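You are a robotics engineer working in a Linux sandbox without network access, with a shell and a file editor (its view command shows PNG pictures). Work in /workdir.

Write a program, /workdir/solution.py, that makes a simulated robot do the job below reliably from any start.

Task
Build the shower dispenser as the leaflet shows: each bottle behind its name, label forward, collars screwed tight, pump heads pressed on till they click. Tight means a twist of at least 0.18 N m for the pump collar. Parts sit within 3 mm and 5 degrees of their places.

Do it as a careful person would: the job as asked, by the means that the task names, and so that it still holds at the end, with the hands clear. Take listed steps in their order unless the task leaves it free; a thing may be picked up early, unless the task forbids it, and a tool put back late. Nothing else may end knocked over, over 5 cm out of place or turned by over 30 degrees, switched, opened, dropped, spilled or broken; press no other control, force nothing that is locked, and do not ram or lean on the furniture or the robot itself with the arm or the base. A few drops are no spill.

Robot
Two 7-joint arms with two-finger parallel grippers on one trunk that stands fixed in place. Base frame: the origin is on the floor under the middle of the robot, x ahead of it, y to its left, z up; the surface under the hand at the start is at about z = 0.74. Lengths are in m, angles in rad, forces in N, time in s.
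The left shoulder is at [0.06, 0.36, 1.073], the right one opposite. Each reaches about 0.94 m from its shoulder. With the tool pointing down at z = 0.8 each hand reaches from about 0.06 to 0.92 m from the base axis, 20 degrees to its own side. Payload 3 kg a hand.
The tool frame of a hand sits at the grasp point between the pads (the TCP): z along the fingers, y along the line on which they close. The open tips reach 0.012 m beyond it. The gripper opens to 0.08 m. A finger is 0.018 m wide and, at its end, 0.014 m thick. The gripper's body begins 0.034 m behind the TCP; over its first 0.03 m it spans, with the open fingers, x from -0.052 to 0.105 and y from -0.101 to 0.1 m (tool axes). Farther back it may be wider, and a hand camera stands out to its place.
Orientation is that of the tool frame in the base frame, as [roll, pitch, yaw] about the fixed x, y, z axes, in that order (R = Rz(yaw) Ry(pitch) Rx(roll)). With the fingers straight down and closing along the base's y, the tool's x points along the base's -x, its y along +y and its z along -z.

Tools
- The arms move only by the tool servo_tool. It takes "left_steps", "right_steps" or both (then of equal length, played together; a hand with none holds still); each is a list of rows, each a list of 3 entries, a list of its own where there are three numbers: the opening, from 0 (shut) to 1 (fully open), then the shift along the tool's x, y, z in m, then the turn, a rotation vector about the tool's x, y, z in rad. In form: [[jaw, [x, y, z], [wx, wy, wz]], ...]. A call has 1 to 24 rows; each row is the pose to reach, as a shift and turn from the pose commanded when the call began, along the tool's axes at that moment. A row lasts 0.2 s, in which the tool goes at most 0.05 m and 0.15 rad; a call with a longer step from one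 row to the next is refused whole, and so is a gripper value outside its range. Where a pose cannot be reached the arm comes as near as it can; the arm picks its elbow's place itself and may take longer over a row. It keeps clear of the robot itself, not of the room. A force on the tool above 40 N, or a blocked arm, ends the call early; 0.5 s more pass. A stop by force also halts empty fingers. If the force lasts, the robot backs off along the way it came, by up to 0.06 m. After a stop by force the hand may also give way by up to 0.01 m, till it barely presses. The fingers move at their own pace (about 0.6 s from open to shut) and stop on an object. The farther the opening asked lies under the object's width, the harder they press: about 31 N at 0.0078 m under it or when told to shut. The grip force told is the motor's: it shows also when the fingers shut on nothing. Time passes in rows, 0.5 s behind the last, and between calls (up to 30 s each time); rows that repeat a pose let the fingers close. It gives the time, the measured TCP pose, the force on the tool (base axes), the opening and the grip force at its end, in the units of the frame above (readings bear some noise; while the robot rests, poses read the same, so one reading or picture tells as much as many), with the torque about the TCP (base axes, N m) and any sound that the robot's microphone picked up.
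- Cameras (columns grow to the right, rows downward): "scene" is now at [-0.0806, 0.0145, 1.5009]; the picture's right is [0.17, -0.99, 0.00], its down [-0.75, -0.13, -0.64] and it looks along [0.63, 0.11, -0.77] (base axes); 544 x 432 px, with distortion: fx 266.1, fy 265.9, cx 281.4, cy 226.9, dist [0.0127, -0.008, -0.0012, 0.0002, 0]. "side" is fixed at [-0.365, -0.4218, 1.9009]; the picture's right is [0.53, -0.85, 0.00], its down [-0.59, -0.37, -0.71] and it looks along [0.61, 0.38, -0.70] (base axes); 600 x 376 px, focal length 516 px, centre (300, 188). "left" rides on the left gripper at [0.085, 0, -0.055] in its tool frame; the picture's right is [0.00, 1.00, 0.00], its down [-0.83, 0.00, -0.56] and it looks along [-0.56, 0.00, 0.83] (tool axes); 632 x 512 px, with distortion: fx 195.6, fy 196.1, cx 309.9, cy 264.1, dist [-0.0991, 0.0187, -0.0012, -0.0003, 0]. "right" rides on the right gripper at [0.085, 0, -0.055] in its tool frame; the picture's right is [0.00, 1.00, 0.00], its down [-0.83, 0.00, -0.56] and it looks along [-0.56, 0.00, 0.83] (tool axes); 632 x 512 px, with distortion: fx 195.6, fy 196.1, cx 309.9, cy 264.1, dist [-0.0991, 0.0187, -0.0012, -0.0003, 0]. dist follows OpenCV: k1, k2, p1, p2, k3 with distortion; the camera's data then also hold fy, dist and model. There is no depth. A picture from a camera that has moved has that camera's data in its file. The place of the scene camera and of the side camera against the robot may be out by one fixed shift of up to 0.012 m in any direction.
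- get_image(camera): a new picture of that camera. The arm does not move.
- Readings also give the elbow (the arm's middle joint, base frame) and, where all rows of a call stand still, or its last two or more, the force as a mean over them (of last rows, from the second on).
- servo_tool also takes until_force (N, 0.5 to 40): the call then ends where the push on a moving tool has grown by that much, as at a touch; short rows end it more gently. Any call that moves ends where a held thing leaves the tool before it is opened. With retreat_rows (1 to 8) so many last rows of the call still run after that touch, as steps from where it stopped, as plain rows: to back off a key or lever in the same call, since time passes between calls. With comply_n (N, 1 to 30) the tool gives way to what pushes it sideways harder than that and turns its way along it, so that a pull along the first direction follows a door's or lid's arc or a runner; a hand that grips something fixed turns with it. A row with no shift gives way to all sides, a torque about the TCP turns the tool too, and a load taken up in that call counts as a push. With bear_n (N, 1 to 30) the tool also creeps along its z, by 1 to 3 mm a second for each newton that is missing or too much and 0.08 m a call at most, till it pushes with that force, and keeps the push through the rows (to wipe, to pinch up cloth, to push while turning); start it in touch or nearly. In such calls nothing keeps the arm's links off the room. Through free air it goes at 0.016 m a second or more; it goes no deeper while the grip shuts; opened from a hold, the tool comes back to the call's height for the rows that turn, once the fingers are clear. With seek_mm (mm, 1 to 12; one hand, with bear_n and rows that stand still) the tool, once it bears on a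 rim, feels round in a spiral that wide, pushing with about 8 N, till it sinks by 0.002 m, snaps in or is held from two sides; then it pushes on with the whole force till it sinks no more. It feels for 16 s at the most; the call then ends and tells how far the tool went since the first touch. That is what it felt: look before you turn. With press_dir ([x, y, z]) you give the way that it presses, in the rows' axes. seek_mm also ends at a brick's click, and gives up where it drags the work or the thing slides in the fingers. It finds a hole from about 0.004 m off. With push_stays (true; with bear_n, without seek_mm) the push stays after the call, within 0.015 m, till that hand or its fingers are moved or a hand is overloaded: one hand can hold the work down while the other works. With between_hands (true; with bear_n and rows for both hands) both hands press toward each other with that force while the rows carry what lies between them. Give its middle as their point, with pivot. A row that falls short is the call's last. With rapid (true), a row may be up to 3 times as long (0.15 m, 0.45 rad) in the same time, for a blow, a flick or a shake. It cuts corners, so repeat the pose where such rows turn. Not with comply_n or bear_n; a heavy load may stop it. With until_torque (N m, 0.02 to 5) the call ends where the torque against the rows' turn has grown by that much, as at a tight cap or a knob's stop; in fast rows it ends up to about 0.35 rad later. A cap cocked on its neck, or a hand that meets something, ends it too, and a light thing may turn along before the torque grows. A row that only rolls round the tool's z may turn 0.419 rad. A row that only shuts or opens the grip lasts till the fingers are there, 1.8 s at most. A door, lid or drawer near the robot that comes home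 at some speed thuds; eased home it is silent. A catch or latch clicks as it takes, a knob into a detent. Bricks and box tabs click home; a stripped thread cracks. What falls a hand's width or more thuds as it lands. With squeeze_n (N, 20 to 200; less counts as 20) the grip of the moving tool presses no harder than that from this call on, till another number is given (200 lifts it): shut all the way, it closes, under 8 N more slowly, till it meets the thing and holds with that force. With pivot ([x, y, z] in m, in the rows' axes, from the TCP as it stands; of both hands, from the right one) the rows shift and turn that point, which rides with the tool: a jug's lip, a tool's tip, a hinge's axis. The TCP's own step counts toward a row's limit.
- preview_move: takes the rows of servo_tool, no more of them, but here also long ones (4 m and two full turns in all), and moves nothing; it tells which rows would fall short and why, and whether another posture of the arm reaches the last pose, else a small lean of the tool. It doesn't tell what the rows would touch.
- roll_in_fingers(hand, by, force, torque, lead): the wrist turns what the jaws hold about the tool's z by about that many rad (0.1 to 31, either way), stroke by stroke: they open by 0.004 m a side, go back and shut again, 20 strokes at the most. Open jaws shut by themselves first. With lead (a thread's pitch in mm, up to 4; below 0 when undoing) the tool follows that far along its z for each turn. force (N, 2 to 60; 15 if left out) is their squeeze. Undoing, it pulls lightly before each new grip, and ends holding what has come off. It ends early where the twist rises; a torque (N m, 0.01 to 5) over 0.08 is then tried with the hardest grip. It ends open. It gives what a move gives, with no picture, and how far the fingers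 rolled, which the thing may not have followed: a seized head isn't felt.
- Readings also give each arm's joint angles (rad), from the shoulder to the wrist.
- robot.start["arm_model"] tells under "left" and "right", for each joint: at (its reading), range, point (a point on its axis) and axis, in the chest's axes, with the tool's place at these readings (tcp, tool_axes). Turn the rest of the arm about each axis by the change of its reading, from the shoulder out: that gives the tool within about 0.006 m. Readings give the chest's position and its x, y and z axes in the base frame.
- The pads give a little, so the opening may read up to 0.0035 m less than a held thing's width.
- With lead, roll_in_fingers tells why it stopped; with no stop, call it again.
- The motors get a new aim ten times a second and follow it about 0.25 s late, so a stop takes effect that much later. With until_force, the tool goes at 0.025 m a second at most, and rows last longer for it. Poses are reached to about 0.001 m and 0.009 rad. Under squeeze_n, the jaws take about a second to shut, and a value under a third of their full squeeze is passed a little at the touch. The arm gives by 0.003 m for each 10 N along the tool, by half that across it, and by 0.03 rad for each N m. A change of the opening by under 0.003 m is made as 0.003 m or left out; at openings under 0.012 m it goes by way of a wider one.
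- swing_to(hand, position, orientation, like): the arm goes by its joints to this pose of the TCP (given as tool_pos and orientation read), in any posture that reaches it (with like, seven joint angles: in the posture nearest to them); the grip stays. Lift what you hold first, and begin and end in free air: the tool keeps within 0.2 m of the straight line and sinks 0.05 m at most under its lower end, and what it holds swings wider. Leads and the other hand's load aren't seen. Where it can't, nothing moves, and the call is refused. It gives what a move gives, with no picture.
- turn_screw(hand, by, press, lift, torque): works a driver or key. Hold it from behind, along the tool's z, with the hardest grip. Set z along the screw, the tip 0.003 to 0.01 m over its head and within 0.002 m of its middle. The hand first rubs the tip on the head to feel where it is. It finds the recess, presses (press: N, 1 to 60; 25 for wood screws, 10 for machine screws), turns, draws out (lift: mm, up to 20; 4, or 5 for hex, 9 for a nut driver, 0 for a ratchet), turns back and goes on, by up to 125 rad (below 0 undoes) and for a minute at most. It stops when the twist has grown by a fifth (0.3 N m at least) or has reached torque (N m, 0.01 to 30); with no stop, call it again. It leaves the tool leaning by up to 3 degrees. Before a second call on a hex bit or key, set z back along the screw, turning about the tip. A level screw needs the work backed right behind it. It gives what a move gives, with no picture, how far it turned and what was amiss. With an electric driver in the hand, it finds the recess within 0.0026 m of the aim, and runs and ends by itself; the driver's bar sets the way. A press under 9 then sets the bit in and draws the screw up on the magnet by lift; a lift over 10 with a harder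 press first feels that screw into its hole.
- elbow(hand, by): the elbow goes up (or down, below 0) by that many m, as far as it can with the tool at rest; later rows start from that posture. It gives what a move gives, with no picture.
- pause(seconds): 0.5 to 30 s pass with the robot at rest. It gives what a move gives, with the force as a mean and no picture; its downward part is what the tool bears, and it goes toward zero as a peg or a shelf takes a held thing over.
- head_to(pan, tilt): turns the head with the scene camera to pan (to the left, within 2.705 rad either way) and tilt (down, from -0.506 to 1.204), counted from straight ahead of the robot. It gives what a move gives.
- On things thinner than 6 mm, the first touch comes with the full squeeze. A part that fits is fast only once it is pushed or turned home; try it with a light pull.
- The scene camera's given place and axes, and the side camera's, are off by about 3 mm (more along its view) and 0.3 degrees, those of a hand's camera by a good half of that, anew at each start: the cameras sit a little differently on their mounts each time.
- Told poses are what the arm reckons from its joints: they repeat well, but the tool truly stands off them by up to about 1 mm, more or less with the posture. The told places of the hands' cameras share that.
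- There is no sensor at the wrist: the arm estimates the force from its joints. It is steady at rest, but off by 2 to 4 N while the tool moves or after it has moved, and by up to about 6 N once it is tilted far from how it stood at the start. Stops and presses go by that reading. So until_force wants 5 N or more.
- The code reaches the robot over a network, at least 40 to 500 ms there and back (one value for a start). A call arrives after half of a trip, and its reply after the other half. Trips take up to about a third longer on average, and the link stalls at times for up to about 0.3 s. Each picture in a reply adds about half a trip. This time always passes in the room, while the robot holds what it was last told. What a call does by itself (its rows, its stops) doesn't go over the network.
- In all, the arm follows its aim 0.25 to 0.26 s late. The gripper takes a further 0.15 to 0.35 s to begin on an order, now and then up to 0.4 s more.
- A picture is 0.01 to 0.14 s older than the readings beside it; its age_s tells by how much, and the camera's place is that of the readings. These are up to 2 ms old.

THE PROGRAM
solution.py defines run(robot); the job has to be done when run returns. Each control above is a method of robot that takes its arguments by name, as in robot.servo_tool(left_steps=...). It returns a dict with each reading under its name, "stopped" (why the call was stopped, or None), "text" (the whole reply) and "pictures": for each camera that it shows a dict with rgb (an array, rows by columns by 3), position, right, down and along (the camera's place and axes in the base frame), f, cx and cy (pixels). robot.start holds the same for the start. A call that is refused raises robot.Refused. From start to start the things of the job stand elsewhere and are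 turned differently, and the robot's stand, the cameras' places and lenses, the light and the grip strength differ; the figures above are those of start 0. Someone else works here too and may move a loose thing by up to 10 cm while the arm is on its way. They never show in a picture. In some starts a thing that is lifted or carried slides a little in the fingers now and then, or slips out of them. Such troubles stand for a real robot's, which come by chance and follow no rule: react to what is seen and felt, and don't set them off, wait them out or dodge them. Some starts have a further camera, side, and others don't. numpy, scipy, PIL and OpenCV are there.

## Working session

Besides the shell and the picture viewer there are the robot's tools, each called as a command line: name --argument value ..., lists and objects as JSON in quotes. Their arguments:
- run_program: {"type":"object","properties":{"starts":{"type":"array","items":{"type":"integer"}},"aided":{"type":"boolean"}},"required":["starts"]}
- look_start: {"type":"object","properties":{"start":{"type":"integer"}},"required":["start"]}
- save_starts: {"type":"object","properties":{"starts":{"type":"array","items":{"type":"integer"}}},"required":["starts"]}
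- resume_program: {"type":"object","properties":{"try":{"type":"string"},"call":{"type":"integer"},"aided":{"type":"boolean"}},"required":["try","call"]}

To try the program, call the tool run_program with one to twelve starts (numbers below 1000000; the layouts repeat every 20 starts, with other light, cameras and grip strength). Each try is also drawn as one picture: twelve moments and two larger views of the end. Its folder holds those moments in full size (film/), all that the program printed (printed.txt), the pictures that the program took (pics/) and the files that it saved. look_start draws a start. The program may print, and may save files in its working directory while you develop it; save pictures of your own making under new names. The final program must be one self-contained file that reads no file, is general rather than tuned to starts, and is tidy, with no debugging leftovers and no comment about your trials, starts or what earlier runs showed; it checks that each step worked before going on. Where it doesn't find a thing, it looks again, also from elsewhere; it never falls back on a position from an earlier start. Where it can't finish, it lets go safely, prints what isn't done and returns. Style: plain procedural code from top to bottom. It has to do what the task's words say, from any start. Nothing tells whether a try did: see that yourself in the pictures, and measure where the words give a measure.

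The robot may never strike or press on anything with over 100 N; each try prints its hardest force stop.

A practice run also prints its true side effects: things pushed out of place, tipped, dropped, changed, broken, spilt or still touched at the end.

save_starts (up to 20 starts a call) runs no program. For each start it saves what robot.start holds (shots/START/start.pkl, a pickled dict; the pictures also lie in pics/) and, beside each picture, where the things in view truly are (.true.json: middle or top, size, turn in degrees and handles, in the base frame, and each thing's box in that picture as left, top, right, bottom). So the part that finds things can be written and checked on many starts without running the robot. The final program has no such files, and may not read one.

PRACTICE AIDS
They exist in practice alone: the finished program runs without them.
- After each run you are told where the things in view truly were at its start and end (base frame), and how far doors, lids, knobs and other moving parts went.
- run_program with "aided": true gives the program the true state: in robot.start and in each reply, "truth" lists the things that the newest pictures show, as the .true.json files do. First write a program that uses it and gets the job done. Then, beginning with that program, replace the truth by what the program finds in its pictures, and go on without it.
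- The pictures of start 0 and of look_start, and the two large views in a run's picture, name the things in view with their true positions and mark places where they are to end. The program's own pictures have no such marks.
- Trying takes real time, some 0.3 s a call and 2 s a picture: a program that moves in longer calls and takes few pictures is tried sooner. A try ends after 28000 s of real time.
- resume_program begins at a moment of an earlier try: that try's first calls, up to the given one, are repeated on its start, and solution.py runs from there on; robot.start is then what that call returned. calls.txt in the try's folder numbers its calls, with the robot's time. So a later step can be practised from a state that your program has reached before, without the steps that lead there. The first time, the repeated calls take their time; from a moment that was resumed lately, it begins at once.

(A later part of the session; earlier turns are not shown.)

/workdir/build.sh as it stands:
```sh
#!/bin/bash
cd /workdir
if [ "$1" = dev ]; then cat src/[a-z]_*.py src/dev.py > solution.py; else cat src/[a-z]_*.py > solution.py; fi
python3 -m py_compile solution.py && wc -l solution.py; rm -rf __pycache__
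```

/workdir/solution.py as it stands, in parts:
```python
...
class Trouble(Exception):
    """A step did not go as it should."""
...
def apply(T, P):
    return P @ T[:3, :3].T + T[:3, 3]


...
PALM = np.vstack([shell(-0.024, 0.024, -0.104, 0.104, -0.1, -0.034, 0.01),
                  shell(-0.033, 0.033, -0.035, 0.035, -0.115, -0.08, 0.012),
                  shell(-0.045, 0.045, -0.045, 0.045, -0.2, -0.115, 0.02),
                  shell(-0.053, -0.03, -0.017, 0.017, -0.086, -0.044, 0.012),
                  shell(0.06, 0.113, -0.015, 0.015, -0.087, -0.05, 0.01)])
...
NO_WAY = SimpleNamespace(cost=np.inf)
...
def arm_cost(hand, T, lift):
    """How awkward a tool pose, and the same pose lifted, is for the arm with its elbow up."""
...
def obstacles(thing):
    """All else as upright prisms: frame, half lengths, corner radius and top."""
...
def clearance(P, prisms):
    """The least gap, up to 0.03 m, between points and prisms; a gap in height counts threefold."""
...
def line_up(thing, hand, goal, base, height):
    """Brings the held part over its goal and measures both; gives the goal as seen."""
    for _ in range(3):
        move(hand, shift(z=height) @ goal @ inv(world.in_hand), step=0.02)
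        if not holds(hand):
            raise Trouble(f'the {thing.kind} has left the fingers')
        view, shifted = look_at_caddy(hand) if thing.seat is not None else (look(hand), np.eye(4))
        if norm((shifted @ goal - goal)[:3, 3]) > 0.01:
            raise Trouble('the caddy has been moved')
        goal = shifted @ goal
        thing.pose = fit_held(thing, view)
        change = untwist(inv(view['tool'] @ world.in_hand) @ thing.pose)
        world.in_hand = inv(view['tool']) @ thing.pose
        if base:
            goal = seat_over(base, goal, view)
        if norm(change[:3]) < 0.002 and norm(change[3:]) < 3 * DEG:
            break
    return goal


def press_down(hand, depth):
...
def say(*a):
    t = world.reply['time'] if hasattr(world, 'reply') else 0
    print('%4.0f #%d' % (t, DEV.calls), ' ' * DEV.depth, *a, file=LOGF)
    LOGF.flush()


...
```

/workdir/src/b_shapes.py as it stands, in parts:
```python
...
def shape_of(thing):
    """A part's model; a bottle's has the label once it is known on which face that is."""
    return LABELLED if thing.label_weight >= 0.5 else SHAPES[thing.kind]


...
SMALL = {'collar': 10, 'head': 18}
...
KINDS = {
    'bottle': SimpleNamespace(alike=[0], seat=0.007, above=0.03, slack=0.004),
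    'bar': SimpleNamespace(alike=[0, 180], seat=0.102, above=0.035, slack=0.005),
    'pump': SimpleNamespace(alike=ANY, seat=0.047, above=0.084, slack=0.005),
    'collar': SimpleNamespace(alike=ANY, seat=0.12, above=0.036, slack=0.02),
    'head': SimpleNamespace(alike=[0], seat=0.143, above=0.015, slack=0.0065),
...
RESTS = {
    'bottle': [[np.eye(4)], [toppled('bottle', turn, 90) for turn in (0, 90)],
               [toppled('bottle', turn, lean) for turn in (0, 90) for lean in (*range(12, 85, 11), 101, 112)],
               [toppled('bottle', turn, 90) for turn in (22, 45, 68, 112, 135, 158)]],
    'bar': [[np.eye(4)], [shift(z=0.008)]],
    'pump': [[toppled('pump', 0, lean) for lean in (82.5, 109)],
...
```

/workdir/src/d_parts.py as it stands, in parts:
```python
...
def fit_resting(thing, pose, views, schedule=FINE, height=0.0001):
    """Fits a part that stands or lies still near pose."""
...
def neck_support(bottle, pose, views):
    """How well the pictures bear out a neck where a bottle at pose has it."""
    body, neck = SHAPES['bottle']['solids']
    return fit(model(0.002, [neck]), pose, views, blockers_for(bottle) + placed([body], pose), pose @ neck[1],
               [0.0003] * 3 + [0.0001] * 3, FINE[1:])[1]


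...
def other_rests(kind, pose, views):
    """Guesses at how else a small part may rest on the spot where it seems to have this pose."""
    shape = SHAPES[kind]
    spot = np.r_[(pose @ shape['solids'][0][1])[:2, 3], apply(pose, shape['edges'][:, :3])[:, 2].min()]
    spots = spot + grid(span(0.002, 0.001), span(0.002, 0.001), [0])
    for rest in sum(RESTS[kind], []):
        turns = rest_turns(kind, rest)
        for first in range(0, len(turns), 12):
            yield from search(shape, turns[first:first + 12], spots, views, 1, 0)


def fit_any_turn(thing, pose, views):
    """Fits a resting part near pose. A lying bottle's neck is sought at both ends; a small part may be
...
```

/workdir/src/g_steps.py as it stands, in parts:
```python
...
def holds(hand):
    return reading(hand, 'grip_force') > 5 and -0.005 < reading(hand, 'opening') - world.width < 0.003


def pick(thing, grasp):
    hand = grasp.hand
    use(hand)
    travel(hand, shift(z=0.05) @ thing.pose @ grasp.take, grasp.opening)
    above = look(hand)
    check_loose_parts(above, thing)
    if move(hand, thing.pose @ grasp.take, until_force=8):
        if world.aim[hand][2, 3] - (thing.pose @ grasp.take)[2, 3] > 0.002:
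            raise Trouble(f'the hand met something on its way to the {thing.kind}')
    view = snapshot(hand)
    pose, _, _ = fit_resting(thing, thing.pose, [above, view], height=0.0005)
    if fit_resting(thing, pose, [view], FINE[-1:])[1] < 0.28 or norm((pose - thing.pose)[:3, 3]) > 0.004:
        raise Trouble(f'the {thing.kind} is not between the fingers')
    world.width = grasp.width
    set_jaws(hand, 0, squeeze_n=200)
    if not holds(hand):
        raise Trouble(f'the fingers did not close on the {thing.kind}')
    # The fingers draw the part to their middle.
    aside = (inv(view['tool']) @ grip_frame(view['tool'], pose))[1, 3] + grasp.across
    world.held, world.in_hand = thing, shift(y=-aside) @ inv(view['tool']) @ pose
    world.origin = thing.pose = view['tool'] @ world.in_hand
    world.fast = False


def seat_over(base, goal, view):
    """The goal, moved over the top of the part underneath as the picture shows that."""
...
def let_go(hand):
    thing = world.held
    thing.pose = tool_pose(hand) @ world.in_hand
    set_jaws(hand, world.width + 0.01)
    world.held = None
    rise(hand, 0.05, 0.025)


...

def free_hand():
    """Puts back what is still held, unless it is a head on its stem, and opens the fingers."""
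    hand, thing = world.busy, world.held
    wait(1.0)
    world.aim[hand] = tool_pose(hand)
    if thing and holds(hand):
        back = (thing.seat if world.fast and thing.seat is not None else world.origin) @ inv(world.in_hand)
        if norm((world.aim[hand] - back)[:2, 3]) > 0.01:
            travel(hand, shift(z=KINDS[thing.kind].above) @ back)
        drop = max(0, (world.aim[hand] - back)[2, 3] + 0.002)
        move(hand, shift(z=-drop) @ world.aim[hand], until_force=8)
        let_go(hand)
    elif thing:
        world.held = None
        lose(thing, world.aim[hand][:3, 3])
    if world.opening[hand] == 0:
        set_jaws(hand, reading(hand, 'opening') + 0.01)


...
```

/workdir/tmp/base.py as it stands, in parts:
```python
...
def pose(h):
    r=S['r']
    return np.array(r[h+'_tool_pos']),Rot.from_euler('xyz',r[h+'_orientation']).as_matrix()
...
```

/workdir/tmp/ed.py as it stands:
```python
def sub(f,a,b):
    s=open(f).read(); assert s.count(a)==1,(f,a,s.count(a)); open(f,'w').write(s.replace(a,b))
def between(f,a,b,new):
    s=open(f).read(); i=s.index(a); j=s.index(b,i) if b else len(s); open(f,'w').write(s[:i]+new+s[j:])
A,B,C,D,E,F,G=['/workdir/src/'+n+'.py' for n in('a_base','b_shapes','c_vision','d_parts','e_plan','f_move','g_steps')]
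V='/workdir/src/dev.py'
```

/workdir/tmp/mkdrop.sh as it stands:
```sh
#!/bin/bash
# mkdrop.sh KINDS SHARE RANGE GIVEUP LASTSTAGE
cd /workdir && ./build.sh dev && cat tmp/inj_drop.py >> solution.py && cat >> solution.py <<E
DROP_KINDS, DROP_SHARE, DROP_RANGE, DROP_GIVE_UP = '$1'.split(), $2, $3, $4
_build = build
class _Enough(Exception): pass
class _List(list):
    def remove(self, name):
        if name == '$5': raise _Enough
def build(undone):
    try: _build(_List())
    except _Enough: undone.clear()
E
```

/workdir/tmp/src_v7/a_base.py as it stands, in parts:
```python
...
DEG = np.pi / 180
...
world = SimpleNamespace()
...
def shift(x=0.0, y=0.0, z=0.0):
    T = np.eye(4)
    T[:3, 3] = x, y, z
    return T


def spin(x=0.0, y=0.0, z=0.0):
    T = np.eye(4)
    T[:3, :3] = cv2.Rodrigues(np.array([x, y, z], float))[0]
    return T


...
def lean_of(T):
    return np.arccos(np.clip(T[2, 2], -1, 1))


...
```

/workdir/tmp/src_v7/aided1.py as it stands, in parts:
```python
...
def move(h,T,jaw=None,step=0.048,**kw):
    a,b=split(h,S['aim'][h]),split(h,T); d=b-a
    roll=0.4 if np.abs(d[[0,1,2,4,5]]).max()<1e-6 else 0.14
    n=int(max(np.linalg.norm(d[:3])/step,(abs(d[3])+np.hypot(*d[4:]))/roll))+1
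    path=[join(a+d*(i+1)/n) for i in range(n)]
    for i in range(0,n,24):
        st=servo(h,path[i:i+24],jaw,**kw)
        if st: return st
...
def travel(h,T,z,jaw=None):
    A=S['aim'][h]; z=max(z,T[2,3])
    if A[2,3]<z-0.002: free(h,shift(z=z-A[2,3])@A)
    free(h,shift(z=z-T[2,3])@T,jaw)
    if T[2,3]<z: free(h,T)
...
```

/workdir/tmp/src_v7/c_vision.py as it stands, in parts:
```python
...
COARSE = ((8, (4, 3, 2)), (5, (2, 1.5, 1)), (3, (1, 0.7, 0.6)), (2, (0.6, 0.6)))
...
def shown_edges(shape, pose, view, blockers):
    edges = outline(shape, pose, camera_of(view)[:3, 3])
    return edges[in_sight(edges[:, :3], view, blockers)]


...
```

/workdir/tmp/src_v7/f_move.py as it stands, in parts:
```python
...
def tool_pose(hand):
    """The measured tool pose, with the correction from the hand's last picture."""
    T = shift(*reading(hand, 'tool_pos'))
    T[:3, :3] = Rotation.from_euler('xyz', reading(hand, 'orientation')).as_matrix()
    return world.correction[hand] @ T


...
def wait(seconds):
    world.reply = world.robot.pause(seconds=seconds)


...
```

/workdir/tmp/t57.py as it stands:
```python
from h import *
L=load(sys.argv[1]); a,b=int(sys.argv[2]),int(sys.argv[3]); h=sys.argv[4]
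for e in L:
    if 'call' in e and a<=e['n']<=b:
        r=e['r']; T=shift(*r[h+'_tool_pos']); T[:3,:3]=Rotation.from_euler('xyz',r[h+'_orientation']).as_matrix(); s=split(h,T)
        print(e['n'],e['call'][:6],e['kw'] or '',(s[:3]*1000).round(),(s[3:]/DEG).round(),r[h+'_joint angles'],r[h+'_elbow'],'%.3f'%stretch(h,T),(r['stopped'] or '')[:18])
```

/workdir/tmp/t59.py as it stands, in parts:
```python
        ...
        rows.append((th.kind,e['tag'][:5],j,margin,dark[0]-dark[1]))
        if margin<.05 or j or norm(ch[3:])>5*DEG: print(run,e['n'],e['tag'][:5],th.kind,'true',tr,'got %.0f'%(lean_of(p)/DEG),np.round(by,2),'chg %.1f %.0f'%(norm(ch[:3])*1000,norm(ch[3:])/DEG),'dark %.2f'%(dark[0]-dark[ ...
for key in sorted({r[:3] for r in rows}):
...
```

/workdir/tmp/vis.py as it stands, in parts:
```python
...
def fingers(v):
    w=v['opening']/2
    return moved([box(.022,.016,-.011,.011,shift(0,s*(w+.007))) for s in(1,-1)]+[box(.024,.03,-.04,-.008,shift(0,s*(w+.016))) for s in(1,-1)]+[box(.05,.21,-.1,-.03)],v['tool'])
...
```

```bash
cd /workdir/tmp; cat > e65.py <<'EOF'
from ed import *
between(D,"def fit_any_turn","def overlaps",'''def fit_any_turn(thing, pose, views):
    """Fits a resting part near pose. A lying bottle's neck is sought at both ends; a small part may be
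    any way up, with its spout to any side."""
    def evidence(result):
        count = sum(len(shown_edges(shape_of(thing), result[0], view, [])) for view in views)
        return (result[1] - 0.2) * count * (1 + 0.02 * result[0][:3, 2] @ pose[:3, 2] + 0.02 * (result is fits[0]))

    fits = [fit_resting(thing, pose, views, COARSE)]
    if thing.kind == 'bottle' and lean_of(pose) > 60 * DEG:
        end_for_end = fits[0][0] @ shift(z=0.0948) @ spin(x=np.pi)
        if neck_support(thing, end_for_end, views) > neck_support(thing, fits[0][0], views) + 0.15:
            return fit_resting(thing, end_for_end, views, COARSE)
    if thing.kind in SMALL:
        fits += [fit_resting(thing, guess, views) for guess in other_rests(thing.kind, fits[0][0], views)]
    world.fits = [(f[0], evidence(f)) for f in fits]
    return max(fits, key=evidence)


''')
EOF
python3 e65.py; sed -i 's/j=round(tr\/90); margin=.*/j=round(tr\/90); margin=1-max(b for i,b in enumerate(by) if i!=j)\/max(by[j],1)/; s/if margin<.05 or j or norm(ch\[3:\])>5\*DEG:/if (margin<.12 or (e["tag"][0]=="o" and norm(ch[3:])>5*DEG and th.kind=="head")) and (th.kind,e["tag"][0])!=("collar","i"):/' t59.py;  (python3 t59.py '047_*' | tail -25 > o1.txt 2>&1; python3 t40.py '047_start35[23]' | sed 's/array//g' | cut -c1-170 >> o1.txt ) & python3 t59.py '046_*,035_*'; wait; cat o1.txt
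```

```text
035_start101 454 outer head true 0 got 90 [-13.39 -11.53 -13.35] chg 11.9 109 dark -0.29 0.3s
046_start1018 509 insta head true 0 got 1 [24.83 18.47 21.88] chg 4.3 2 dark -1.08 0.3s
046_start1024 455 insta head true 0 got 180 [27.26 28.22 29.98] chg 19.1 179 dark -1.03 0.2s
('collar', 'insta', 0) 73 [-1.28 -0.28  0.09] [-0.59 -0.21  0.21]
('collar', 'outer', 0) 74 [0.26 0.29 0.32] [-0.71 -0.36 -0.03]
('head', 'insta', 0) 138 [-0.1   0.33  0.43] [-1.02 -0.87  0.22]
('head', 'outer', 0) 72 [0.36 0.41 0.49] [-1.1  -0.73 -0.29]
047_start350 474 outer collar true 149 got 89 [11.82 12.8   8.92] chg 19.5 116 dark -1.34 0.1s
047_start351 808 outer head true 90 got 91 [15.52 44.76 10.67] chg 11.2 124 dark -1.15 0.3s
047_start351 823 outer head true 90 got 91 [12.28 36.09  8.17] chg 11.6 133 dark -0.61 0.3s
047_start351 838 outer head true 90 got 88 [18.73 34.48 14.28] chg 10.3 130 dark -1.97 0.3s
047_start353 513 outer collar true 180 got 0 [56.43 12.86 35.52] chg 0.3 0 dark -0.94 0.1s
('collar', 'insta', 0) 19 [-0.23  0.12  0.36] [-0.75 -0.47 -0.33]
('collar', 'insta', 2) 31 [0.15 0.17 0.21] [-0.83 -0.65 -0.56]
('collar', 'outer', 0) 31 [0.29 0.31 0.34] [-0.84 -0.56 -0.3 ]
('collar', 'outer', 1) 5 [0.51 0.63 0.9 ] [-1.3  -0.02  0.28]
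('collar', 'outer', 2) 37 [-0.59  0.16  0.22] [-1.06 -0.74 -0.64]
('head', 'insta', 0) 2 [0.29 0.31 0.41] [-0.95 -0.93 -0.93]
('head', 'outer', 0) 4 [0.43 0.43 0.45] [-0.95 -0.77 -0.72]
('head', 'outer', 1) 4 [0.46 0.48 0.6 ] [-1.16 -0.77 -0.61]
('head', 'outer', 2) 1 [0.44 0.44 0.44] [-1.26 -1.26 -1.26]
047_start352 198 collar [ -61. -207.    5.] yaw -180 lean 179 sup 0.44 shown 1.87 lab 0.0 7s [(([ -62., -204.,    7.]), -144.0, 180)]
047_start352 213 collar [ -64. -206.    3.] yaw -180 lean 178 sup 0.52 shown 1.94 lab 0.0 7s [(([ -62., -204.,    7.]), -144.0, 180)]
047_start352 236 collar [   6. -224.    7.] yaw 0 lean 0 sup 0.68 shown 2.13 lab 0.0 0s [(([   6., -224.,    7.]), -95.0, 0)]
047_start352 259 collar [-62. -36.   8.] yaw -180 lean 179 sup 0.66 shown 1.21 lab 0.0 9s [(([-62., -36.,   7.]), -19.0, 180)]
047_start352 276 collar [-62. -36.   7.] yaw -180 lean 179 sup 0.62 shown 1.99 lab 0.0 0s [(([-62., -36.,   7.]), -19.0, 180), (([ -62., -204.,    7.]), -144.0, 180)]
047_start353 198 collar [  19. -281.    7.] yaw -180 lean 179 sup 0.70 shown 2.18 lab 0.0 0s [(([  19., -280.,    7.]), 163.0, 180)]
047_start353 221 collar [-94. -24.   7.] yaw -180 lean 179 sup 0.62 shown 1.85 lab 0.0 0s [(([-95., -24.,   7.]), 112.0, 180)]
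047_start353 350 collar NOT FOUND 8s [(([  4.,  71., 146.]), 80.0, 145)]
047_start353 375 collar [ -26. -188.    7.] yaw 0 lean 0 sup 0.72 shown 2.00 lab 0.0 0s [(([  4.,  71., 146.]), 80.0, 145), (([ -26., -187.,    7.]), -86.0, 0)]
```

```bash
cd /workdir/tmp; cat > e66.py <<'EOF'
from ed import *
sub(D,"    world.fits = [(f[0], evidence(f)) for f in fits]\n","")
sub(D,"""    for rest in sum(RESTS[kind], []):
""","""    on_stem = spot[2] - world.kit[2, 3] > KINDS['head'].seat - 0.01
    for rest in RESTS[kind][0] if on_stem else sum(RESTS[kind], []):
""")
between(G,"def free_hand","    elif thing:",'''def free_hand():
    """Puts back what is still held, unless it is a head on its stem, and opens the fingers.
    If the way back fails, the next call sets the part down on whatever is under the hand."""
    hand, thing = world.busy, world.held
    wait(1.0)
    world.aim[hand] = tool_pose(hand)
    if thing and holds(hand):
        back = (thing.seat if world.fast and thing.seat is not None else world.origin) @ inv(world.in_hand)
        if norm((world.aim[hand] - back)[:2, 3]) > 0.01 and not world.turned_back:
            world.turned_back = True
            travel(hand, shift(z=KINDS[thing.kind].above) @ back)
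        drop = max(0, (world.aim[hand] - back)[2, 3] + 0.002)
        move(hand, shift(z=-drop) @ world.aim[hand], until_force=8)
        let_go(hand)
''')
sub(G,"""    world.fast = False


def seat_over""","""    world.fast = world.turned_back = False


def seat_over""")
EOF
python3 e66.py; sed -i "s/^        r=e\['r'\]; T=/        r=e['r']\n        if h+'_tool_pos' not in r: continue\n        T=/" t57.py; python3 t57.py 047_start351 838 875 right | cut -c1-150
```

```text
839 servo_ {'until_force': 8} [ 551. -103.  766.] [54. -1. -9.] [0.443, 0.564, 0.049, 2.258, 0.204, 0.175, -0.663] [0.273, -0.254, 1.296] 0.451 
840 pause {'seconds': 0.7} [ 551. -103.  766.] [54. -1. -9.] [0.443, 0.564, 0.051, 2.258, 0.204, 0.175, -0.665] [0.2737, -0.254, 1.296] 0.451 
842 servo_ {'squeeze_n': 200} [ 551. -103.  766.] [54. -1. -9.] [0.443, 0.564, 0.051, 2.258, 0.204, 0.173, -0.663] [0.2737, -0.254, 1.296] 0.451 
843 servo_  [ 550. -104.  942.] [54. -1. -9.] [0.468, 0.14, 0.007, 2.302, 0.12, 0.553, -0.572] [0.1719, -0.303, 1.3748] 0.440 
844 servo_  [553. -52. 941.] [60.  1.  1.] [0.532, 0.269, 0.026, 2.065, -0.007, 0.827, -0.482] [0.2, -0.275, 1.3561] 0.504 
845 servo_  [554. -51. 932.] [60.  1.  1.] [0.531, 0.283, 0.028, 2.072, -0.007, 0.805, -0.48] [0.203, -0.273, 1.353] 0.502 
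846 servo_  [554. -51. 932.] [60.  1.  1.] [0.531, 0.284, 0.028, 2.072, -0.007, 0.805, -0.48] [0.203, -0.273, 1.353] 0.502 
847 pause {'seconds': 0.7} [554. -51. 932.] [60.  1.  1.] [0.531, 0.284, 0.028, 2.072, -0.007, 0.805, -0.48] [0.203, -0.273, 1.353] 0.502 
849 servo_  [556. -49. 924.] [60.  4. -6.] [0.468, 0.279, 0.073, 2.126, 0.152, 0.686, -0.63] [0.2051, -0.2799, 1.354] 0.488 
850 pause {'seconds': 0.7} [556. -49. 925.] [60.  4. -6.] [0.468, 0.279, 0.073, 2.124, 0.15, 0.688, -0.63] [0.2051, -0.2799, 1.354] 0.488 
852 servo_  [551. -56. 931.] [ 60. -15.  -1.] [0.661, 0.23, -0.075, 2.197, -0.374, 0.614, -0.162] [0.1841, -0.2712, 1.3619] 0.466 
853 pause {'seconds': 0.7} [551. -56. 931.] [ 60. -15.  -1.] [0.661, 0.232, -0.073, 2.197, -0.372, 0.614, -0.164] [0.1841, -0.2712, 1.3619] 0.466 
855 servo_  [546. -63. 782.] [ 63. -20. -17.] [0.972, 0.635, -0.497, 2.299, -0.642, -0.197, 0.183] [0.231, -0.1793, 1.2838] 0.427 
856 pause {'seconds': 0.7} [546. -64. 782.] [ 63. -20. -16.] [0.972, 0.635, -0.497, 2.299, -0.642, -0.194, 0.182] [0.231, -0.1793, 1.2838] 0.428 
858 servo_  [543. -68. 783.] [ 64. -19. -25.] [1.004, 0.71, -0.571, 2.344, -0.607, -0.482, 0.161] [0.2368, -0.166, 1.267] 0.413 
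859 pause {'seconds': 0.7} [543. -68. 783.] [ 64. -19. -25.] [1.004, 0.71, -0.571, 2.344, -0.607, -0.482, 0.161] [0.2368, -0.166, 1.267] 0.413 
861 pause {'seconds': 1.0} [543. -68. 783.] [ 64. -19. -25.] [1.004, 0.71, -0.571, 2.344, -0.607, -0.482, 0.161] [0.2368, -0.166, 1.267] 0.413 
862 servo_  [543. -69. 959.] [ 64. -19. -25.] [0.363, 0.11, 0.096, 2.478, -0.546, -0.002, -0.12] [0.166, -0.3109, 1.378] 0.380 
863 servo_  [543. -69. 958.] [ 64. -10. -13.] [0.195, 0.113, 0.342, 2.347, -0.127, 0.41, -0.483] [0.166, -0.3109, 1.378] 0.427 
864 servo_  [542. -69. 959.] [64.  0. -0.] [0.129, 0.202, 0.421, 2.14, -0.101, 0.82, -0.511] [0.1919, -0.309, 1.3671] 0.485 
865 servo_  [ 538. -119.  958.] [57.  0.  0.] [0.084, 0.119, 0.386, 2.243, -0.061, 0.791, -0.487] [0.17, -0.3202, 1.3781] 0.457 
866 servo_  [ 539. -118.  959.] [ 57.  -7. -12.] [0.077, 0.044, 0.387, 2.423, -0.033, 0.433, -0.508] [0.1471, -0.3219, 1.3849] 0.406 
867 servo_  [ 538. -118.  958.] [ 57. -14. -24.] [0.079, 0.031, 0.382, 2.567, -0.047, 0.061, -0.492] [0.1441, -0.3233, 1.3862] 0.362 
868 servo_  [ 538. -118.  959.] [ 57. -20. -36.] [0.49, 0.093, -0.033, 2.662, -0.04, -0.337, -0.49] [0.1589, -0.3101, 1.38] 0.333 
869 servo_  [ 538. -118.  869.] [ 57. -20. -36.] [0.449, 0.389, 0.017, 2.608, -0.005, -0.578, -0.527] [0.2359, -0.2741, 1.3339] 0.350 
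870 pause {'seconds': 1.0} [ 538. -118.  870.] [ 57. -20. -36.] [0.449, 0.387, 0.017, 2.608, -0.005, -0.576, -0.527] [0.2359, -0.2741, 1.3339] 0.350 
871 servo_ {'until_force': 8} [ 538. -118.  864.] [ 57. -20. -35.] [0.457, 0.398, 0.012, 2.602, 0.007, -0.571, -0.536] [0.2379, -0.2709, 1.332] 0.352 
872 pause {'seconds': 1.0} [ 538. -118.  864.] [ 57. -20. -35.] [0.457, 0.398, 0.012, 2.602, 0.005, -0.569, -0.536] [0.2379, -0.2709, 1.332] 0.352 
873 servo_ {'until_force': 8} [ 539. -118.  860.] [ 57. -20. -35.] [0.456, 0.414, 0.012, 2.595, 0.005, -0.578, -0.534] [0.2411, -0.2702, 1.3289] 0.354
874 pause {'seconds': 1.0} [ 539. -118.  860.] [ 57. -20. -35.] [0.456, 0.414, 0.012, 2.595, 0.005, -0.578, -0.534] [0.2411, -0.2702, 1.3289] 0.354 
875 servo_ {'until_force': 8} [ 539. -117.  855.] [ 57. -20. -35.] [0.456, 0.426, 0.014, 2.588, 0.003, -0.574, -0.532] [0.2439, -0.2691, 1.3271] 0.356
```

```bash
cd /workdir/tmp; cat > e67.py <<'EOF'
from ed import *
between(G,"def free_hand","        drop = max(",'''def free_hand():
    """Puts back what is still held, unless it is a head on its stem, and opens the fingers."""
    hand, thing = world.busy, world.held
    wait(1.0)
    world.aim[hand] = tool_pose(hand)
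    if thing and holds(hand):
        back = (thing.seat if world.fast and thing.seat is not None else world.origin) @ inv(world.in_hand)
        if np.isinf(arm_cost(hand, back, 0)) and not world.fast:
            back = world.taken_at
        if norm((world.aim[hand] - back)[:2, 3]) > 0.01:
            travel(hand, shift(z=KINDS[thing.kind].above) @ back)
''')
sub(G,"""    world.fast = world.turned_back = False
""","""    world.taken_at, world.fast = view['tool'], False
""")
sub(G,"""            break
    return goal
""","""            break
        ready = shift(z=KINDS[thing.kind].above) @ goal @ inv(world.in_hand)
        if clearance(apply(ready, PALM), obstacles(thing)) < 0.001:
            raise Trouble(f'the {thing.kind} has slid too far in the fingers')
    return goal
""")
EOF
python3 e67.py; cd ..; cat > tmp/inj_relay.py <<'EOF'
_persist_n = [0]
_plan_relay2 = plan_relay
def plan_relay(thing, goal):
    t0 = time.process_time()
    g = _plan_relay2(thing, goal)
    say('NOTE relay cpu %.0f' % (time.process_time() - t0))
    _persist_n[0] += g is NO_WAY
    if _persist_n[0] >= 2 or len(thing.tried) > 11:
        raise RuntimeError('no way')
    return g
EOF
bash tmp/mkdrop.sh 'collar head' 0.5 '(0.0,0.55)' 4 none && cat tmp/inj_relay.py >> solution.py
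```

```text
1896 solution.py
```

run_program --starts '[354,355,356,357,358,359]' --aided true

```text
start 354: the program ran to its end; ended at 1469 s after 726 calls; force stops 0; side effects: none; picture: runs/048_start354/film.png
truly, at the start (base frame, m): locking bar middle [0.47, 0.05, 0.764], turned -90.0 degrees; square shampoo bottle middle [0.56, 0.296, 0.81], turned 127.0 degrees; dispenser pump middle [0.67, -0.13, 0.808], turned -90.0 degrees; square conditioner bottle middle [0.67, 0.23, 0.81], turned -90.0 degrees; dispenser pump middle [0.67, -0.19, 0.808], turned -90.0 degrees; square shower gel bottle middle [0.67, 0.34, 0.81], turned -90.0 degrees; dispenser pump middle [0.67, -0.25, 0.808], turned -90.0 degrees; pump collar middle [0.575, -0.141, 0.759], turned 86.0 degrees; pump head middle [0.486, -0.125, 0.761], turned -90.0 degrees; pump collar middle [0.58, -0.191, 0.759], turned -90.0 degrees; pump head middle [0.515, -0.179, 0.761], turned 103.0 degrees; pump collar middle [0.575, -0.264, 0.759], turned -173.0 degrees; pump head middle [0.486, -0.257, 0.761], turned -90.0 degrees; dispenser caddy middle [0.61, 0.05, 0.817], turned -90.0 degrees; letter flap of flat 8 middle [0.442, -0.546, 1.04], turned to -0.0 degrees (shut 0.0, open 80.0); letter box door of flat 8 middle [0.442, -0.546, 1.007], turned to 0.0 degrees (shut 0.0, open 88.0)
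truly, at the end (base frame, m): locking bar middle [0.61, 0.05, 0.858], turned -90.0 degrees; square shampoo bottle middle [0.611, 0.119, 0.817], turned -90.0 degrees; dispenser pump middle [0.611, 0.119, 0.851], turned -81.0 degrees; square conditioner bottle middle [0.611, 0.051, 0.817], turned -90.0 degrees; dispenser pump middle [0.611, 0.051, 0.851], turned -91.0 degrees; square shower gel bottle middle [0.61, -0.019, 0.817], turned -90.0 degrees; dispenser pump middle [0.611, -0.019, 0.851], turned -99.0 degrees; pump collar middle [0.61, -0.019, 0.873], turned 88.0 degrees; pump head middle [0.602, 0.118, 0.904], turned -90.0 degrees; pump collar middle [0.611, 0.119, 0.873], turned -41.0 degrees; pump head middle [0.602, -0.019, 0.904], turned -89.0 degrees; pump collar middle [0.611, 0.051, 0.873], turned -154.0 degrees; pump head middle [0.603, 0.05, 0.904], turned -88.0 degrees; letter flap of flat 8 middle [0.442, -0.546, 1.04], turned to -0.0 degrees (shut 0.0, open 80.0); letter box door of flat 8 middle [0.442, -0.546, 1.007], turned to 0.0 degrees (shut 0.0, open 88.0); letter box door of flat 6 middle [0.442, -0.546, 1.132], turned to 0.0 degrees (shut 0.0, open 88.0)
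truly, parts that move: letter flap of flat 8 turns from 0 (shut) to 80 (open) degrees: -0 at the start, -0 to -0 on the way, -0 at the end; letter box door of flat 8 turns from 0 (shut) to 88 (open) degrees: 0 at the start, 0 to 0 on the way, 0 at the end; letter box door of flat 6 turns from 0 (shut) to 88 (open) degrees: 0 at the start, 0 to 0 on the way, 0 at the end; letter box lock of flat 7 turns from 0 (shut) to 90 (open) degrees: 0 at the start, 0 to 0 on the way, 0 at the end; letter flap of flat 7 turns from 0 (shut) to 80 (open) degrees: -0 at the start, -0 to -0 on the way, -0 at the end; letter box door of flat 7 turns from 0 (shut) to 88 (open) degrees: 0 at the start, 0 to 0 on the way, 0 at the end

start 355: the program ran to its end; ended at 1317 s after 638 calls; force stops 0; side effects: none; picture: runs/048_start355/film.png
truly, at the start (base frame, m): locking bar middle [0.52, 0.05, 0.764], turned -90.0 degrees; square shampoo bottle middle [0.62, 0.3, 0.81], turned -90.0 degrees; dispenser pump middle [0.72, -0.13, 0.808], turned -90.0 degrees; square conditioner bottle middle [0.72, 0.23, 0.81], turned -90.0 degrees; dispenser pump middle [0.72, -0.19, 0.808], turned -90.0 degrees; square shower gel bottle middle [0.72, 0.34, 0.81], turned -90.0 degrees; dispenser pump middle [0.72, -0.25, 0.808], turned -90.0 degrees; pump collar middle [0.643, -0.13, 0.759], turned 5.0 degrees; pump head middle [0.536, -0.125, 0.761], turned -90.0 degrees; pump collar middle [0.63, -0.191, 0.759], turned -90.0 degrees; pump head middle [0.536, -0.191, 0.761], turned -90.0 degrees; pump collar middle [0.63, -0.257, 0.759], turned -90.0 degrees; pump head middle [0.536, -0.257, 0.761], turned -90.0 degrees; letter box door of flat 8 middle [0.492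, -0.546, 1.007], turned to 0.0 degrees (shut 0.0, open 88.0); letter flap of flat 8 middle [0.492, -0.546, 1.04], turned to -0.0 degrees (shut 0.0, open 80.0); letter box door of flat 6 middle [0.492, -0.546, 1.132], turned to 0.0 degrees (shut 0.0, open 88.0)
truly, at the end (base frame, m): locking bar middle [0.66, 0.05, 0.858], turned -90.0 degrees; square shampoo bottle middle [0.66, 0.118, 0.817], turned -92.0 degrees; dispenser pump middle [0.66, -0.018, 0.851], turned -80.0 degrees; square conditioner bottle middle [0.66, 0.05, 0.817], turned -92.0 degrees; dispenser pump middle [0.66, 0.118, 0.851], turned -73.0 degrees; square shower gel bottle middle [0.66, -0.018, 0.817], turned -91.0 degrees; dispenser pump middle [0.66, 0.05, 0.851], turned -91.0 degrees; pump collar middle [0.66, 0.05, 0.873], turned 7.0 degrees; pump head middle [0.536, -0.125, 0.761], turned -90.0 degrees; pump collar middle [0.599, -0.25, 0.759], turned 114.0 degrees; pump head middle [0.536, -0.191, 0.761], turned -90.0 degrees; pump collar middle [0.66, 0.118, 0.873], turned -101.0 degrees; pump head middle [0.536, -0.257, 0.761], turned -90.0 degrees; dispenser caddy middle [0.66, 0.05, 0.817], turned -90.0 degrees; grey work board middle [0.63, 0.05, 0.786], turned -90.0 degrees; shower dispenser leaflet middle [0.959, -0.06, 0.873], turned -83.0 degrees
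truly, parts that move: letter box door of flat 8 turns from 0 (shut) to 88 (open) degrees: 0 at the start, 0 to 0 on the way, 0 at the end; letter flap of flat 8 turns from 0 (shut) to 80 (open) degrees: -0 at the start, -0 to -0 on the way, -0 at the end; letter box door of flat 6 turns from 0 (shut) to 88 (open) degrees: 0 at the start, 0 to 0 on the way, 0 at the end; letter box door of flat 7 turns from 0 (shut) to 88 (open) degrees: 0 at the start, 0 to 0 on the way, 0 at the end; letter box door of flat 5 turns from 0 (shut) to 88 (open) degrees: 0 at the start, 0 to 0 on the way, 0 at the end; letter flap of flat 5 turns from 0 (shut) to 80 (open) degrees: -0 at the start, -0 to -0 on the way, -0 at the end
CRASH RuntimeError('no way')

start 356: the program ran to its end; ended at 842 s after 427 calls; force stops 0; side effects: none; picture: runs/048_start356/film.png
truly, at the start (base frame, m): locking bar middle [0.57, 0.1, 0.764], turned -90.0 degrees; square shampoo bottle middle [0.67, 0.35, 0.81], turned -90.0 degrees; dispenser pump middle [0.77, -0.08, 0.808], turned -90.0 degrees; square conditioner bottle middle [0.77, 0.28, 0.81], turned -90.0 degrees; dispenser pump middle [0.77, -0.14, 0.808], turned -90.0 degrees; square shower gel bottle middle [0.771, 0.375, 0.81], turned -144.0 degrees; dispenser pump middle [0.77, -0.2, 0.808], turned -90.0 degrees; pump collar middle [0.688, -0.057, 0.759], turned 66.0 degrees; pump head middle [0.592, -0.066, 0.761], turned 2.0 degrees; pump collar middle [0.68, -0.141, 0.759], turned -90.0 degrees; pump head middle [0.586, -0.141, 0.761], turned -90.0 degrees; pump collar middle [0.68, -0.207, 0.759], turned -90.0 degrees; pump head middle [0.586, -0.207, 0.761], turned -90.0 degrees; letter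 box door of flat 8 middle [0.542, -0.496, 1.007], turned to 0.0 degrees (shut 0.0, open 88.0); letter flap of flat 8 middle [0.542, -0.496, 1.04], turned to -0.0 degrees (shut 0.0, open 80.0); letter box lock of flat 8 middle [0.442, -0.51, 0.99], turned to 0.0 degrees (shut 0.0, open 90.0)
truly, at the end (base frame, m): locking bar middle [0.71, 0.1, 0.858], turned -90.0 degrees; square shampoo bottle middle [0.71, 0.168, 0.817], turned -92.0 degrees; dispenser pump middle [0.71, 0.099, 0.851], turned -93.0 degrees; square conditioner bottle middle [0.71, 0.1, 0.817], turned -92.0 degrees; dispenser pump middle [0.71, 0.168, 0.851], turned -63.0 degrees; square shower gel bottle middle [0.71, 0.032, 0.817], turned -90.0 degrees; dispenser pump middle [0.711, 0.033, 0.851], turned -39.0 degrees; pump collar middle [0.706, -0.052, 0.759], turned 131.0 degrees; pump head middle [0.592, -0.066, 0.761], turned 2.0 degrees; pump collar middle [0.71, 0.1, 0.873], turned -83.0 degrees; pump head middle [0.586, -0.141, 0.761], turned -90.0 degrees; pump collar middle [0.71, 0.168, 0.873], turned -48.0 degrees; pump head middle [0.586, -0.207, 0.761], turned -90.0 degrees; dispenser caddy middle [0.71, 0.1, 0.817], turned -90.0 degrees; grey work board middle [0.68, 0.1, 0.786], turned -90.0 degrees; shower dispenser leaflet middle [1.034, -0.01, 0.873], turned -91.0 degrees
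truly, parts that move: letter box door of flat 8 turns from 0 (shut) to 88 (open) degrees: 0 at the start, 0 to 0 on the way, 0 at the end; letter flap of flat 8 turns from 0 (shut) to 80 (open) degrees: -0 at the start, -0 to -0 on the way, -0 at the end; letter box lock of flat 8 turns from 0 (shut) to 90 (open) degrees: 0 at the start, 0 to 0 on the way, 0 at the end; letter box door of flat 7 turns from 0 (shut) to 88 (open) degrees: 0 at the start, 0 to 0 on the way, 0 at the end; letter box door of flat 6 turns from 0 (shut) to 88 (open) degrees: 0 at the start, 0 to 0 on the way, 0 at the end; letter box door of flat 5 turns from 0 (shut) to 88 (open) degrees: 0 at the start, 0 to 0 on the way, 0 at the end; letter flap of flat 5 turns from 0 (shut) to 80 (open) degrees: -0 at the start, -0 to -0 on the way, -0 at the end
CRASH RuntimeError('no way')

start 357: the program ran to its end; ended at 1147 s after 538 calls; force stops 0; side effects: none; picture: runs/048_start357/film.png
truly, at the start (base frame, m): locking bar middle [0.47, 0.0, 0.764], turned -90.0 degrees; square shampoo bottle middle [0.57, 0.25, 0.81], turned -90.0 degrees; dispenser pump middle [0.67, -0.18, 0.808], turned -90.0 degrees; square conditioner bottle middle [0.67, 0.18, 0.81], turned -90.0 degrees; dispenser pump middle [0.67, -0.24, 0.808], turned -90.0 degrees; square shower gel bottle middle [0.67, 0.29, 0.81], turned -90.0 degrees; dispenser pump middle [0.67, -0.3, 0.808], turned -90.0 degrees; pump collar middle [0.562, -0.191, 0.759], turned -87.0 degrees; pump head middle [0.486, -0.175, 0.761], turned -90.0 degrees; pump collar middle [0.58, -0.241, 0.759], turned -90.0 degrees; pump head middle [0.485, -0.243, 0.761], turned 19.0 degrees; pump collar middle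 [0.58, -0.307, 0.759], turned -90.0 degrees; pump head middle [0.486, -0.307, 0.761], turned -90.0 degrees; letter flap of flat 8 middle [0.442, -0.596, 1.04], turned to -0.0 degrees (shut 0.0, open 80.0); letter box door of flat 8 middle [0.442, -0.596, 1.007], turned to 0.0 degrees (shut 0.0, open 88.0); letter box door of flat 6 middle [0.442, -0.596, 1.132], turned to 0.0 degrees (shut 0.0, open 88.0)
truly, at the end (base frame, m): locking bar middle [0.61, 0.0, 0.858], turned -90.0 degrees; square shampoo bottle middle [0.61, 0.068, 0.817], turned -92.0 degrees; dispenser pump middle [0.61, -0.069, 0.851], turned -91.0 degrees; square conditioner bottle middle [0.61, 0.0, 0.817], turned -89.0 degrees; dispenser pump middle [0.61, 0.069, 0.851], turned -99.0 degrees; square shower gel bottle middle [0.61, -0.068, 0.817], turned -89.0 degrees; dispenser pump middle [0.61, -0.001, 0.851], turned -91.0 degrees; pump collar middle [0.61, 0.068, 0.873], turned -43.0 degrees; pump head middle [0.486, -0.175, 0.761], turned -90.0 degrees; pump collar middle [0.609, -0.203, 0.77], turned -146.0 degrees; pump head middle [0.485, -0.243, 0.761], turned 19.0 degrees; pump collar middle [0.623, -0.218, 0.759], turned -76.0 degrees; pump head middle [0.486, -0.307, 0.761], turned -90.0 degrees; grey work board middle [0.58, 0.0, 0.786], turned -90.0 degrees; dispenser caddy middle [0.61, 0.0, 0.817], turned -90.0 degrees; letter box door of flat 7 middle [0.712, -0.596, 1.007], turned to 0.0 degrees (shut 0.0, open 88.0)
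truly, parts that move: letter flap of flat 8 turns from 0 (shut) to 80 (open) degrees: -0 at the start, -0 to -0 on the way, -0 at the end; letter box door of flat 8 turns from 0 (shut) to 88 (open) degrees: 0 at the start, 0 to 0 on the way, 0 at the end; letter box door of flat 6 turns from 0 (shut) to 88 (open) degrees: 0 at the start, 0 to 0 on the way, 0 at the end; letter box lock of flat 7 turns from 0 (shut) to 90 (open) degrees: 0 at the start, 0 to 0 on the way, 0 at the end; letter box door of flat 7 turns from 0 (shut) to 88 (open) degrees: 0 at the start, 0 to 0 on the way, 0 at the end; letter box door of flat 5 turns from 0 (shut) to 88 (open) degrees: 0 at the start, 0 to 0 on the way, 0 at the end
CRASH RuntimeError('not found')

start 358: the program ran to its end; ended at 756 s after 382 calls; force stops 0; side effects: none; picture: runs/048_start358/film.png
truly, at the start (base frame, m): locking bar middle [0.47, -0.05, 0.764], turned -90.0 degrees; square shampoo bottle middle [0.57, 0.2, 0.81], turned -90.0 degrees; dispenser pump middle [0.67, -0.23, 0.808], turned -90.0 degrees; square conditioner bottle middle [0.67, 0.13, 0.81], turned -90.0 degrees; dispenser pump middle [0.67, -0.29, 0.808], turned -90.0 degrees; square shower gel bottle middle [0.686, 0.236, 0.81], turned -179.0 degrees; dispenser pump middle [0.67, -0.35, 0.808], turned -90.0 degrees; pump collar middle [0.58, -0.225, 0.759], turned -90.0 degrees; pump head middle [0.486, -0.225, 0.761], turned -90.0 degrees; pump collar middle [0.58, -0.291, 0.759], turned -90.0 degrees; pump head middle [0.486, -0.291, 0.761], turned -90.0 degrees; pump collar middle [0.576, -0.376, 0.759], turned 164.0 degrees; pump head middle [0.506, -0.362, 0.761], turned 164.0 degrees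; letter box door of flat 8 middle [0.442, -0.646, 1.007], turned to 0.0 degrees (shut 0.0, open 88.0); letter flap of flat 8 middle [0.442, -0.646, 1.04], turned to -0.0 degrees (shut 0.0, open 80.0); dispenser caddy middle [0.61, -0.05, 0.817], turned -90.0 degrees
truly, at the end (base frame, m): locking bar middle [0.61, -0.05, 0.858], turned -90.0 degrees; square shampoo bottle middle [0.61, 0.018, 0.817], turned -92.0 degrees; dispenser pump middle [0.61, -0.118, 0.851], turned -91.0 degrees; square conditioner bottle middle [0.61, -0.05, 0.817], turned -92.0 degrees; dispenser pump middle [0.61, 0.018, 0.851], turned -92.0 degrees; square shower gel bottle middle [0.61, -0.118, 0.817], turned -91.0 degrees; dispenser pump middle [0.61, -0.05, 0.851], turned -93.0 degrees; pump collar middle [0.61, -0.05, 0.873], turned -103.0 degrees; pump head middle [0.486, -0.225, 0.761], turned -90.0 degrees; pump collar middle [0.61, 0.018, 0.873], turned -86.0 degrees; pump head middle [0.486, -0.291, 0.761], turned -90.0 degrees; pump collar middle [0.632, -0.258, 0.768], turned 12.0 degrees; pump head middle [0.506, -0.362, 0.761], turned 164.0 degrees; dispenser caddy middle [0.61, -0.05, 0.817], turned -90.0 degrees; grey work board middle [0.58, -0.05, 0.786], turned -90.0 degrees; shower dispenser leaflet middle [0.895, -0.064, 0.873], turned -97.0 degrees
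truly, parts that move: letter box door of flat 8 turns from 0 (shut) to 88 (open) degrees: 0 at the start, 0 to 0 on the way, 0 at the end; letter flap of flat 8 turns from 0 (shut) to 80 (open) degrees: -0 at the start, -0 to -0 on the way, -0 at the end; letter box door of flat 6 turns from 0 (shut) to 88 (open) degrees: 0 at the start, 0 to 0 on the way, 0 at the end; letter box lock of flat 7 turns from 0 (shut) to 90 (open) degrees: 0 at the start, 0 to 0 on the way, 0 at the end; letter box door of flat 7 turns from 0 (shut) to 88 (open) degrees: 0 at the start, 0 to 0 on the way, 0 at the end; letter box door of flat 5 turns from 0 (shut) to 88 (open) degrees: 0 at the start, 0 to 0 on the way, 0 at the end
CRASH RuntimeError('no way')

start 359: the program ran to its end; ended at 641 s after 389 calls; force stops 0; side effects: none; picture: runs/048_start359/film.png
truly, at the start (base frame, m): locking bar middle [0.47, 0.15, 0.764], turned -90.0 degrees; square shampoo bottle middle [0.57, 0.4, 0.81], turned -90.0 degrees; dispenser pump middle [0.67, -0.03, 0.808], turned -90.0 degrees; square conditioner bottle middle [0.67, 0.33, 0.81], turned -90.0 degrees; dispenser pump middle [0.67, -0.09, 0.808], turned -90.0 degrees; square shower gel bottle middle [0.657, 0.42, 0.81], turned 39.0 degrees; dispenser pump middle [0.67, -0.15, 0.808], turned -90.0 degrees; pump collar middle [0.586, -0.043, 0.759], turned -94.0 degrees; pump head middle [0.486, -0.025, 0.761], turned -90.0 degrees; pump collar middle [0.58, -0.091, 0.759], turned -90.0 degrees; pump head middle [0.486, -0.091, 0.761], turned -90.0 degrees; pump collar middle [0.58, -0.157, 0.759], turned -90.0 degrees; pump head middle [0.486, -0.157, 0.761], turned -90.0 degrees; letter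 box lock of flat 7 middle [0.612, -0.46, 0.99], turned to 0.0 degrees (shut 0.0, open 90.0); letter flap of flat 7 middle [0.712, -0.446, 1.04], turned to -0.0 degrees (shut 0.0, open 80.0); letter box door of flat 5 middle [0.712, -0.446, 1.132], turned to 0.0 degrees (shut 0.0, open 88.0)
truly, at the end (base frame, m): locking bar middle [0.61, 0.15, 0.858], turned -90.0 degrees; square shampoo bottle middle [0.61, 0.218, 0.817], turned -92.0 degrees; dispenser pump middle [0.611, 0.218, 0.851], turned -60.0 degrees; square conditioner bottle middle [0.61, 0.15, 0.817], turned -92.0 degrees; dispenser pump middle [0.61, 0.15, 0.851], turned -90.0 degrees; square shower gel bottle middle [0.61, 0.082, 0.817], turned -90.0 degrees; dispenser pump middle [0.61, 0.082, 0.851], turned -35.0 degrees; pump collar middle [0.61, 0.218, 0.873], turned -96.0 degrees; pump head middle [0.486, -0.025, 0.761], turned -90.0 degrees; pump collar middle [0.61, 0.15, 0.873], turned -82.0 degrees; pump head middle [0.486, -0.091, 0.761], turned -90.0 degrees; pump collar middle [0.634, -0.013, 0.759], turned -40.0 degrees; pump head middle [0.486, -0.157, 0.761], turned -90.0 degrees; dispenser caddy middle [0.61, 0.15, 0.817], turned -90.0 degrees; grey work board middle [0.58, 0.15, 0.786], turned -90.0 degrees; shower dispenser leaflet middle [0.937, 0.147, 0.873], turned -96.0 degrees
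truly, parts that move: letter box lock of flat 7 turns from 0 (shut) to 90 (open) degrees: 0 at the start, 0 to 0 on the way, 0 at the end; letter flap of flat 7 turns from 0 (shut) to 80 (open) degrees: -0 at the start, -0 to -0 on the way, -0 at the end; letter box door of flat 5 turns from 0 (shut) to 88 (open) degrees: 0 at the start, 0 to 0 on the way, 0 at the end; letter box door of flat 7 turns from 0 (shut) to 88 (open) degrees: 0 at the start, 0 to 0 on the way, 0 at the end; letter box door of flat 8 turns from 0 (shut) to 88 (open) degrees: 0 at the start, 0 to 0 on the way, 0 at the end; letter box door of flat 6 turns from 0 (shut) to 88 (open) degrees: 0 at the start, 0 to 0 on the way, 0 at the end; letter box lock of flat 8 turns from 0 (shut) to 90 (open) degrees: 0 at the start, 0 to 0 on the way, 0 at the end
CRASH RuntimeError('no way')
```

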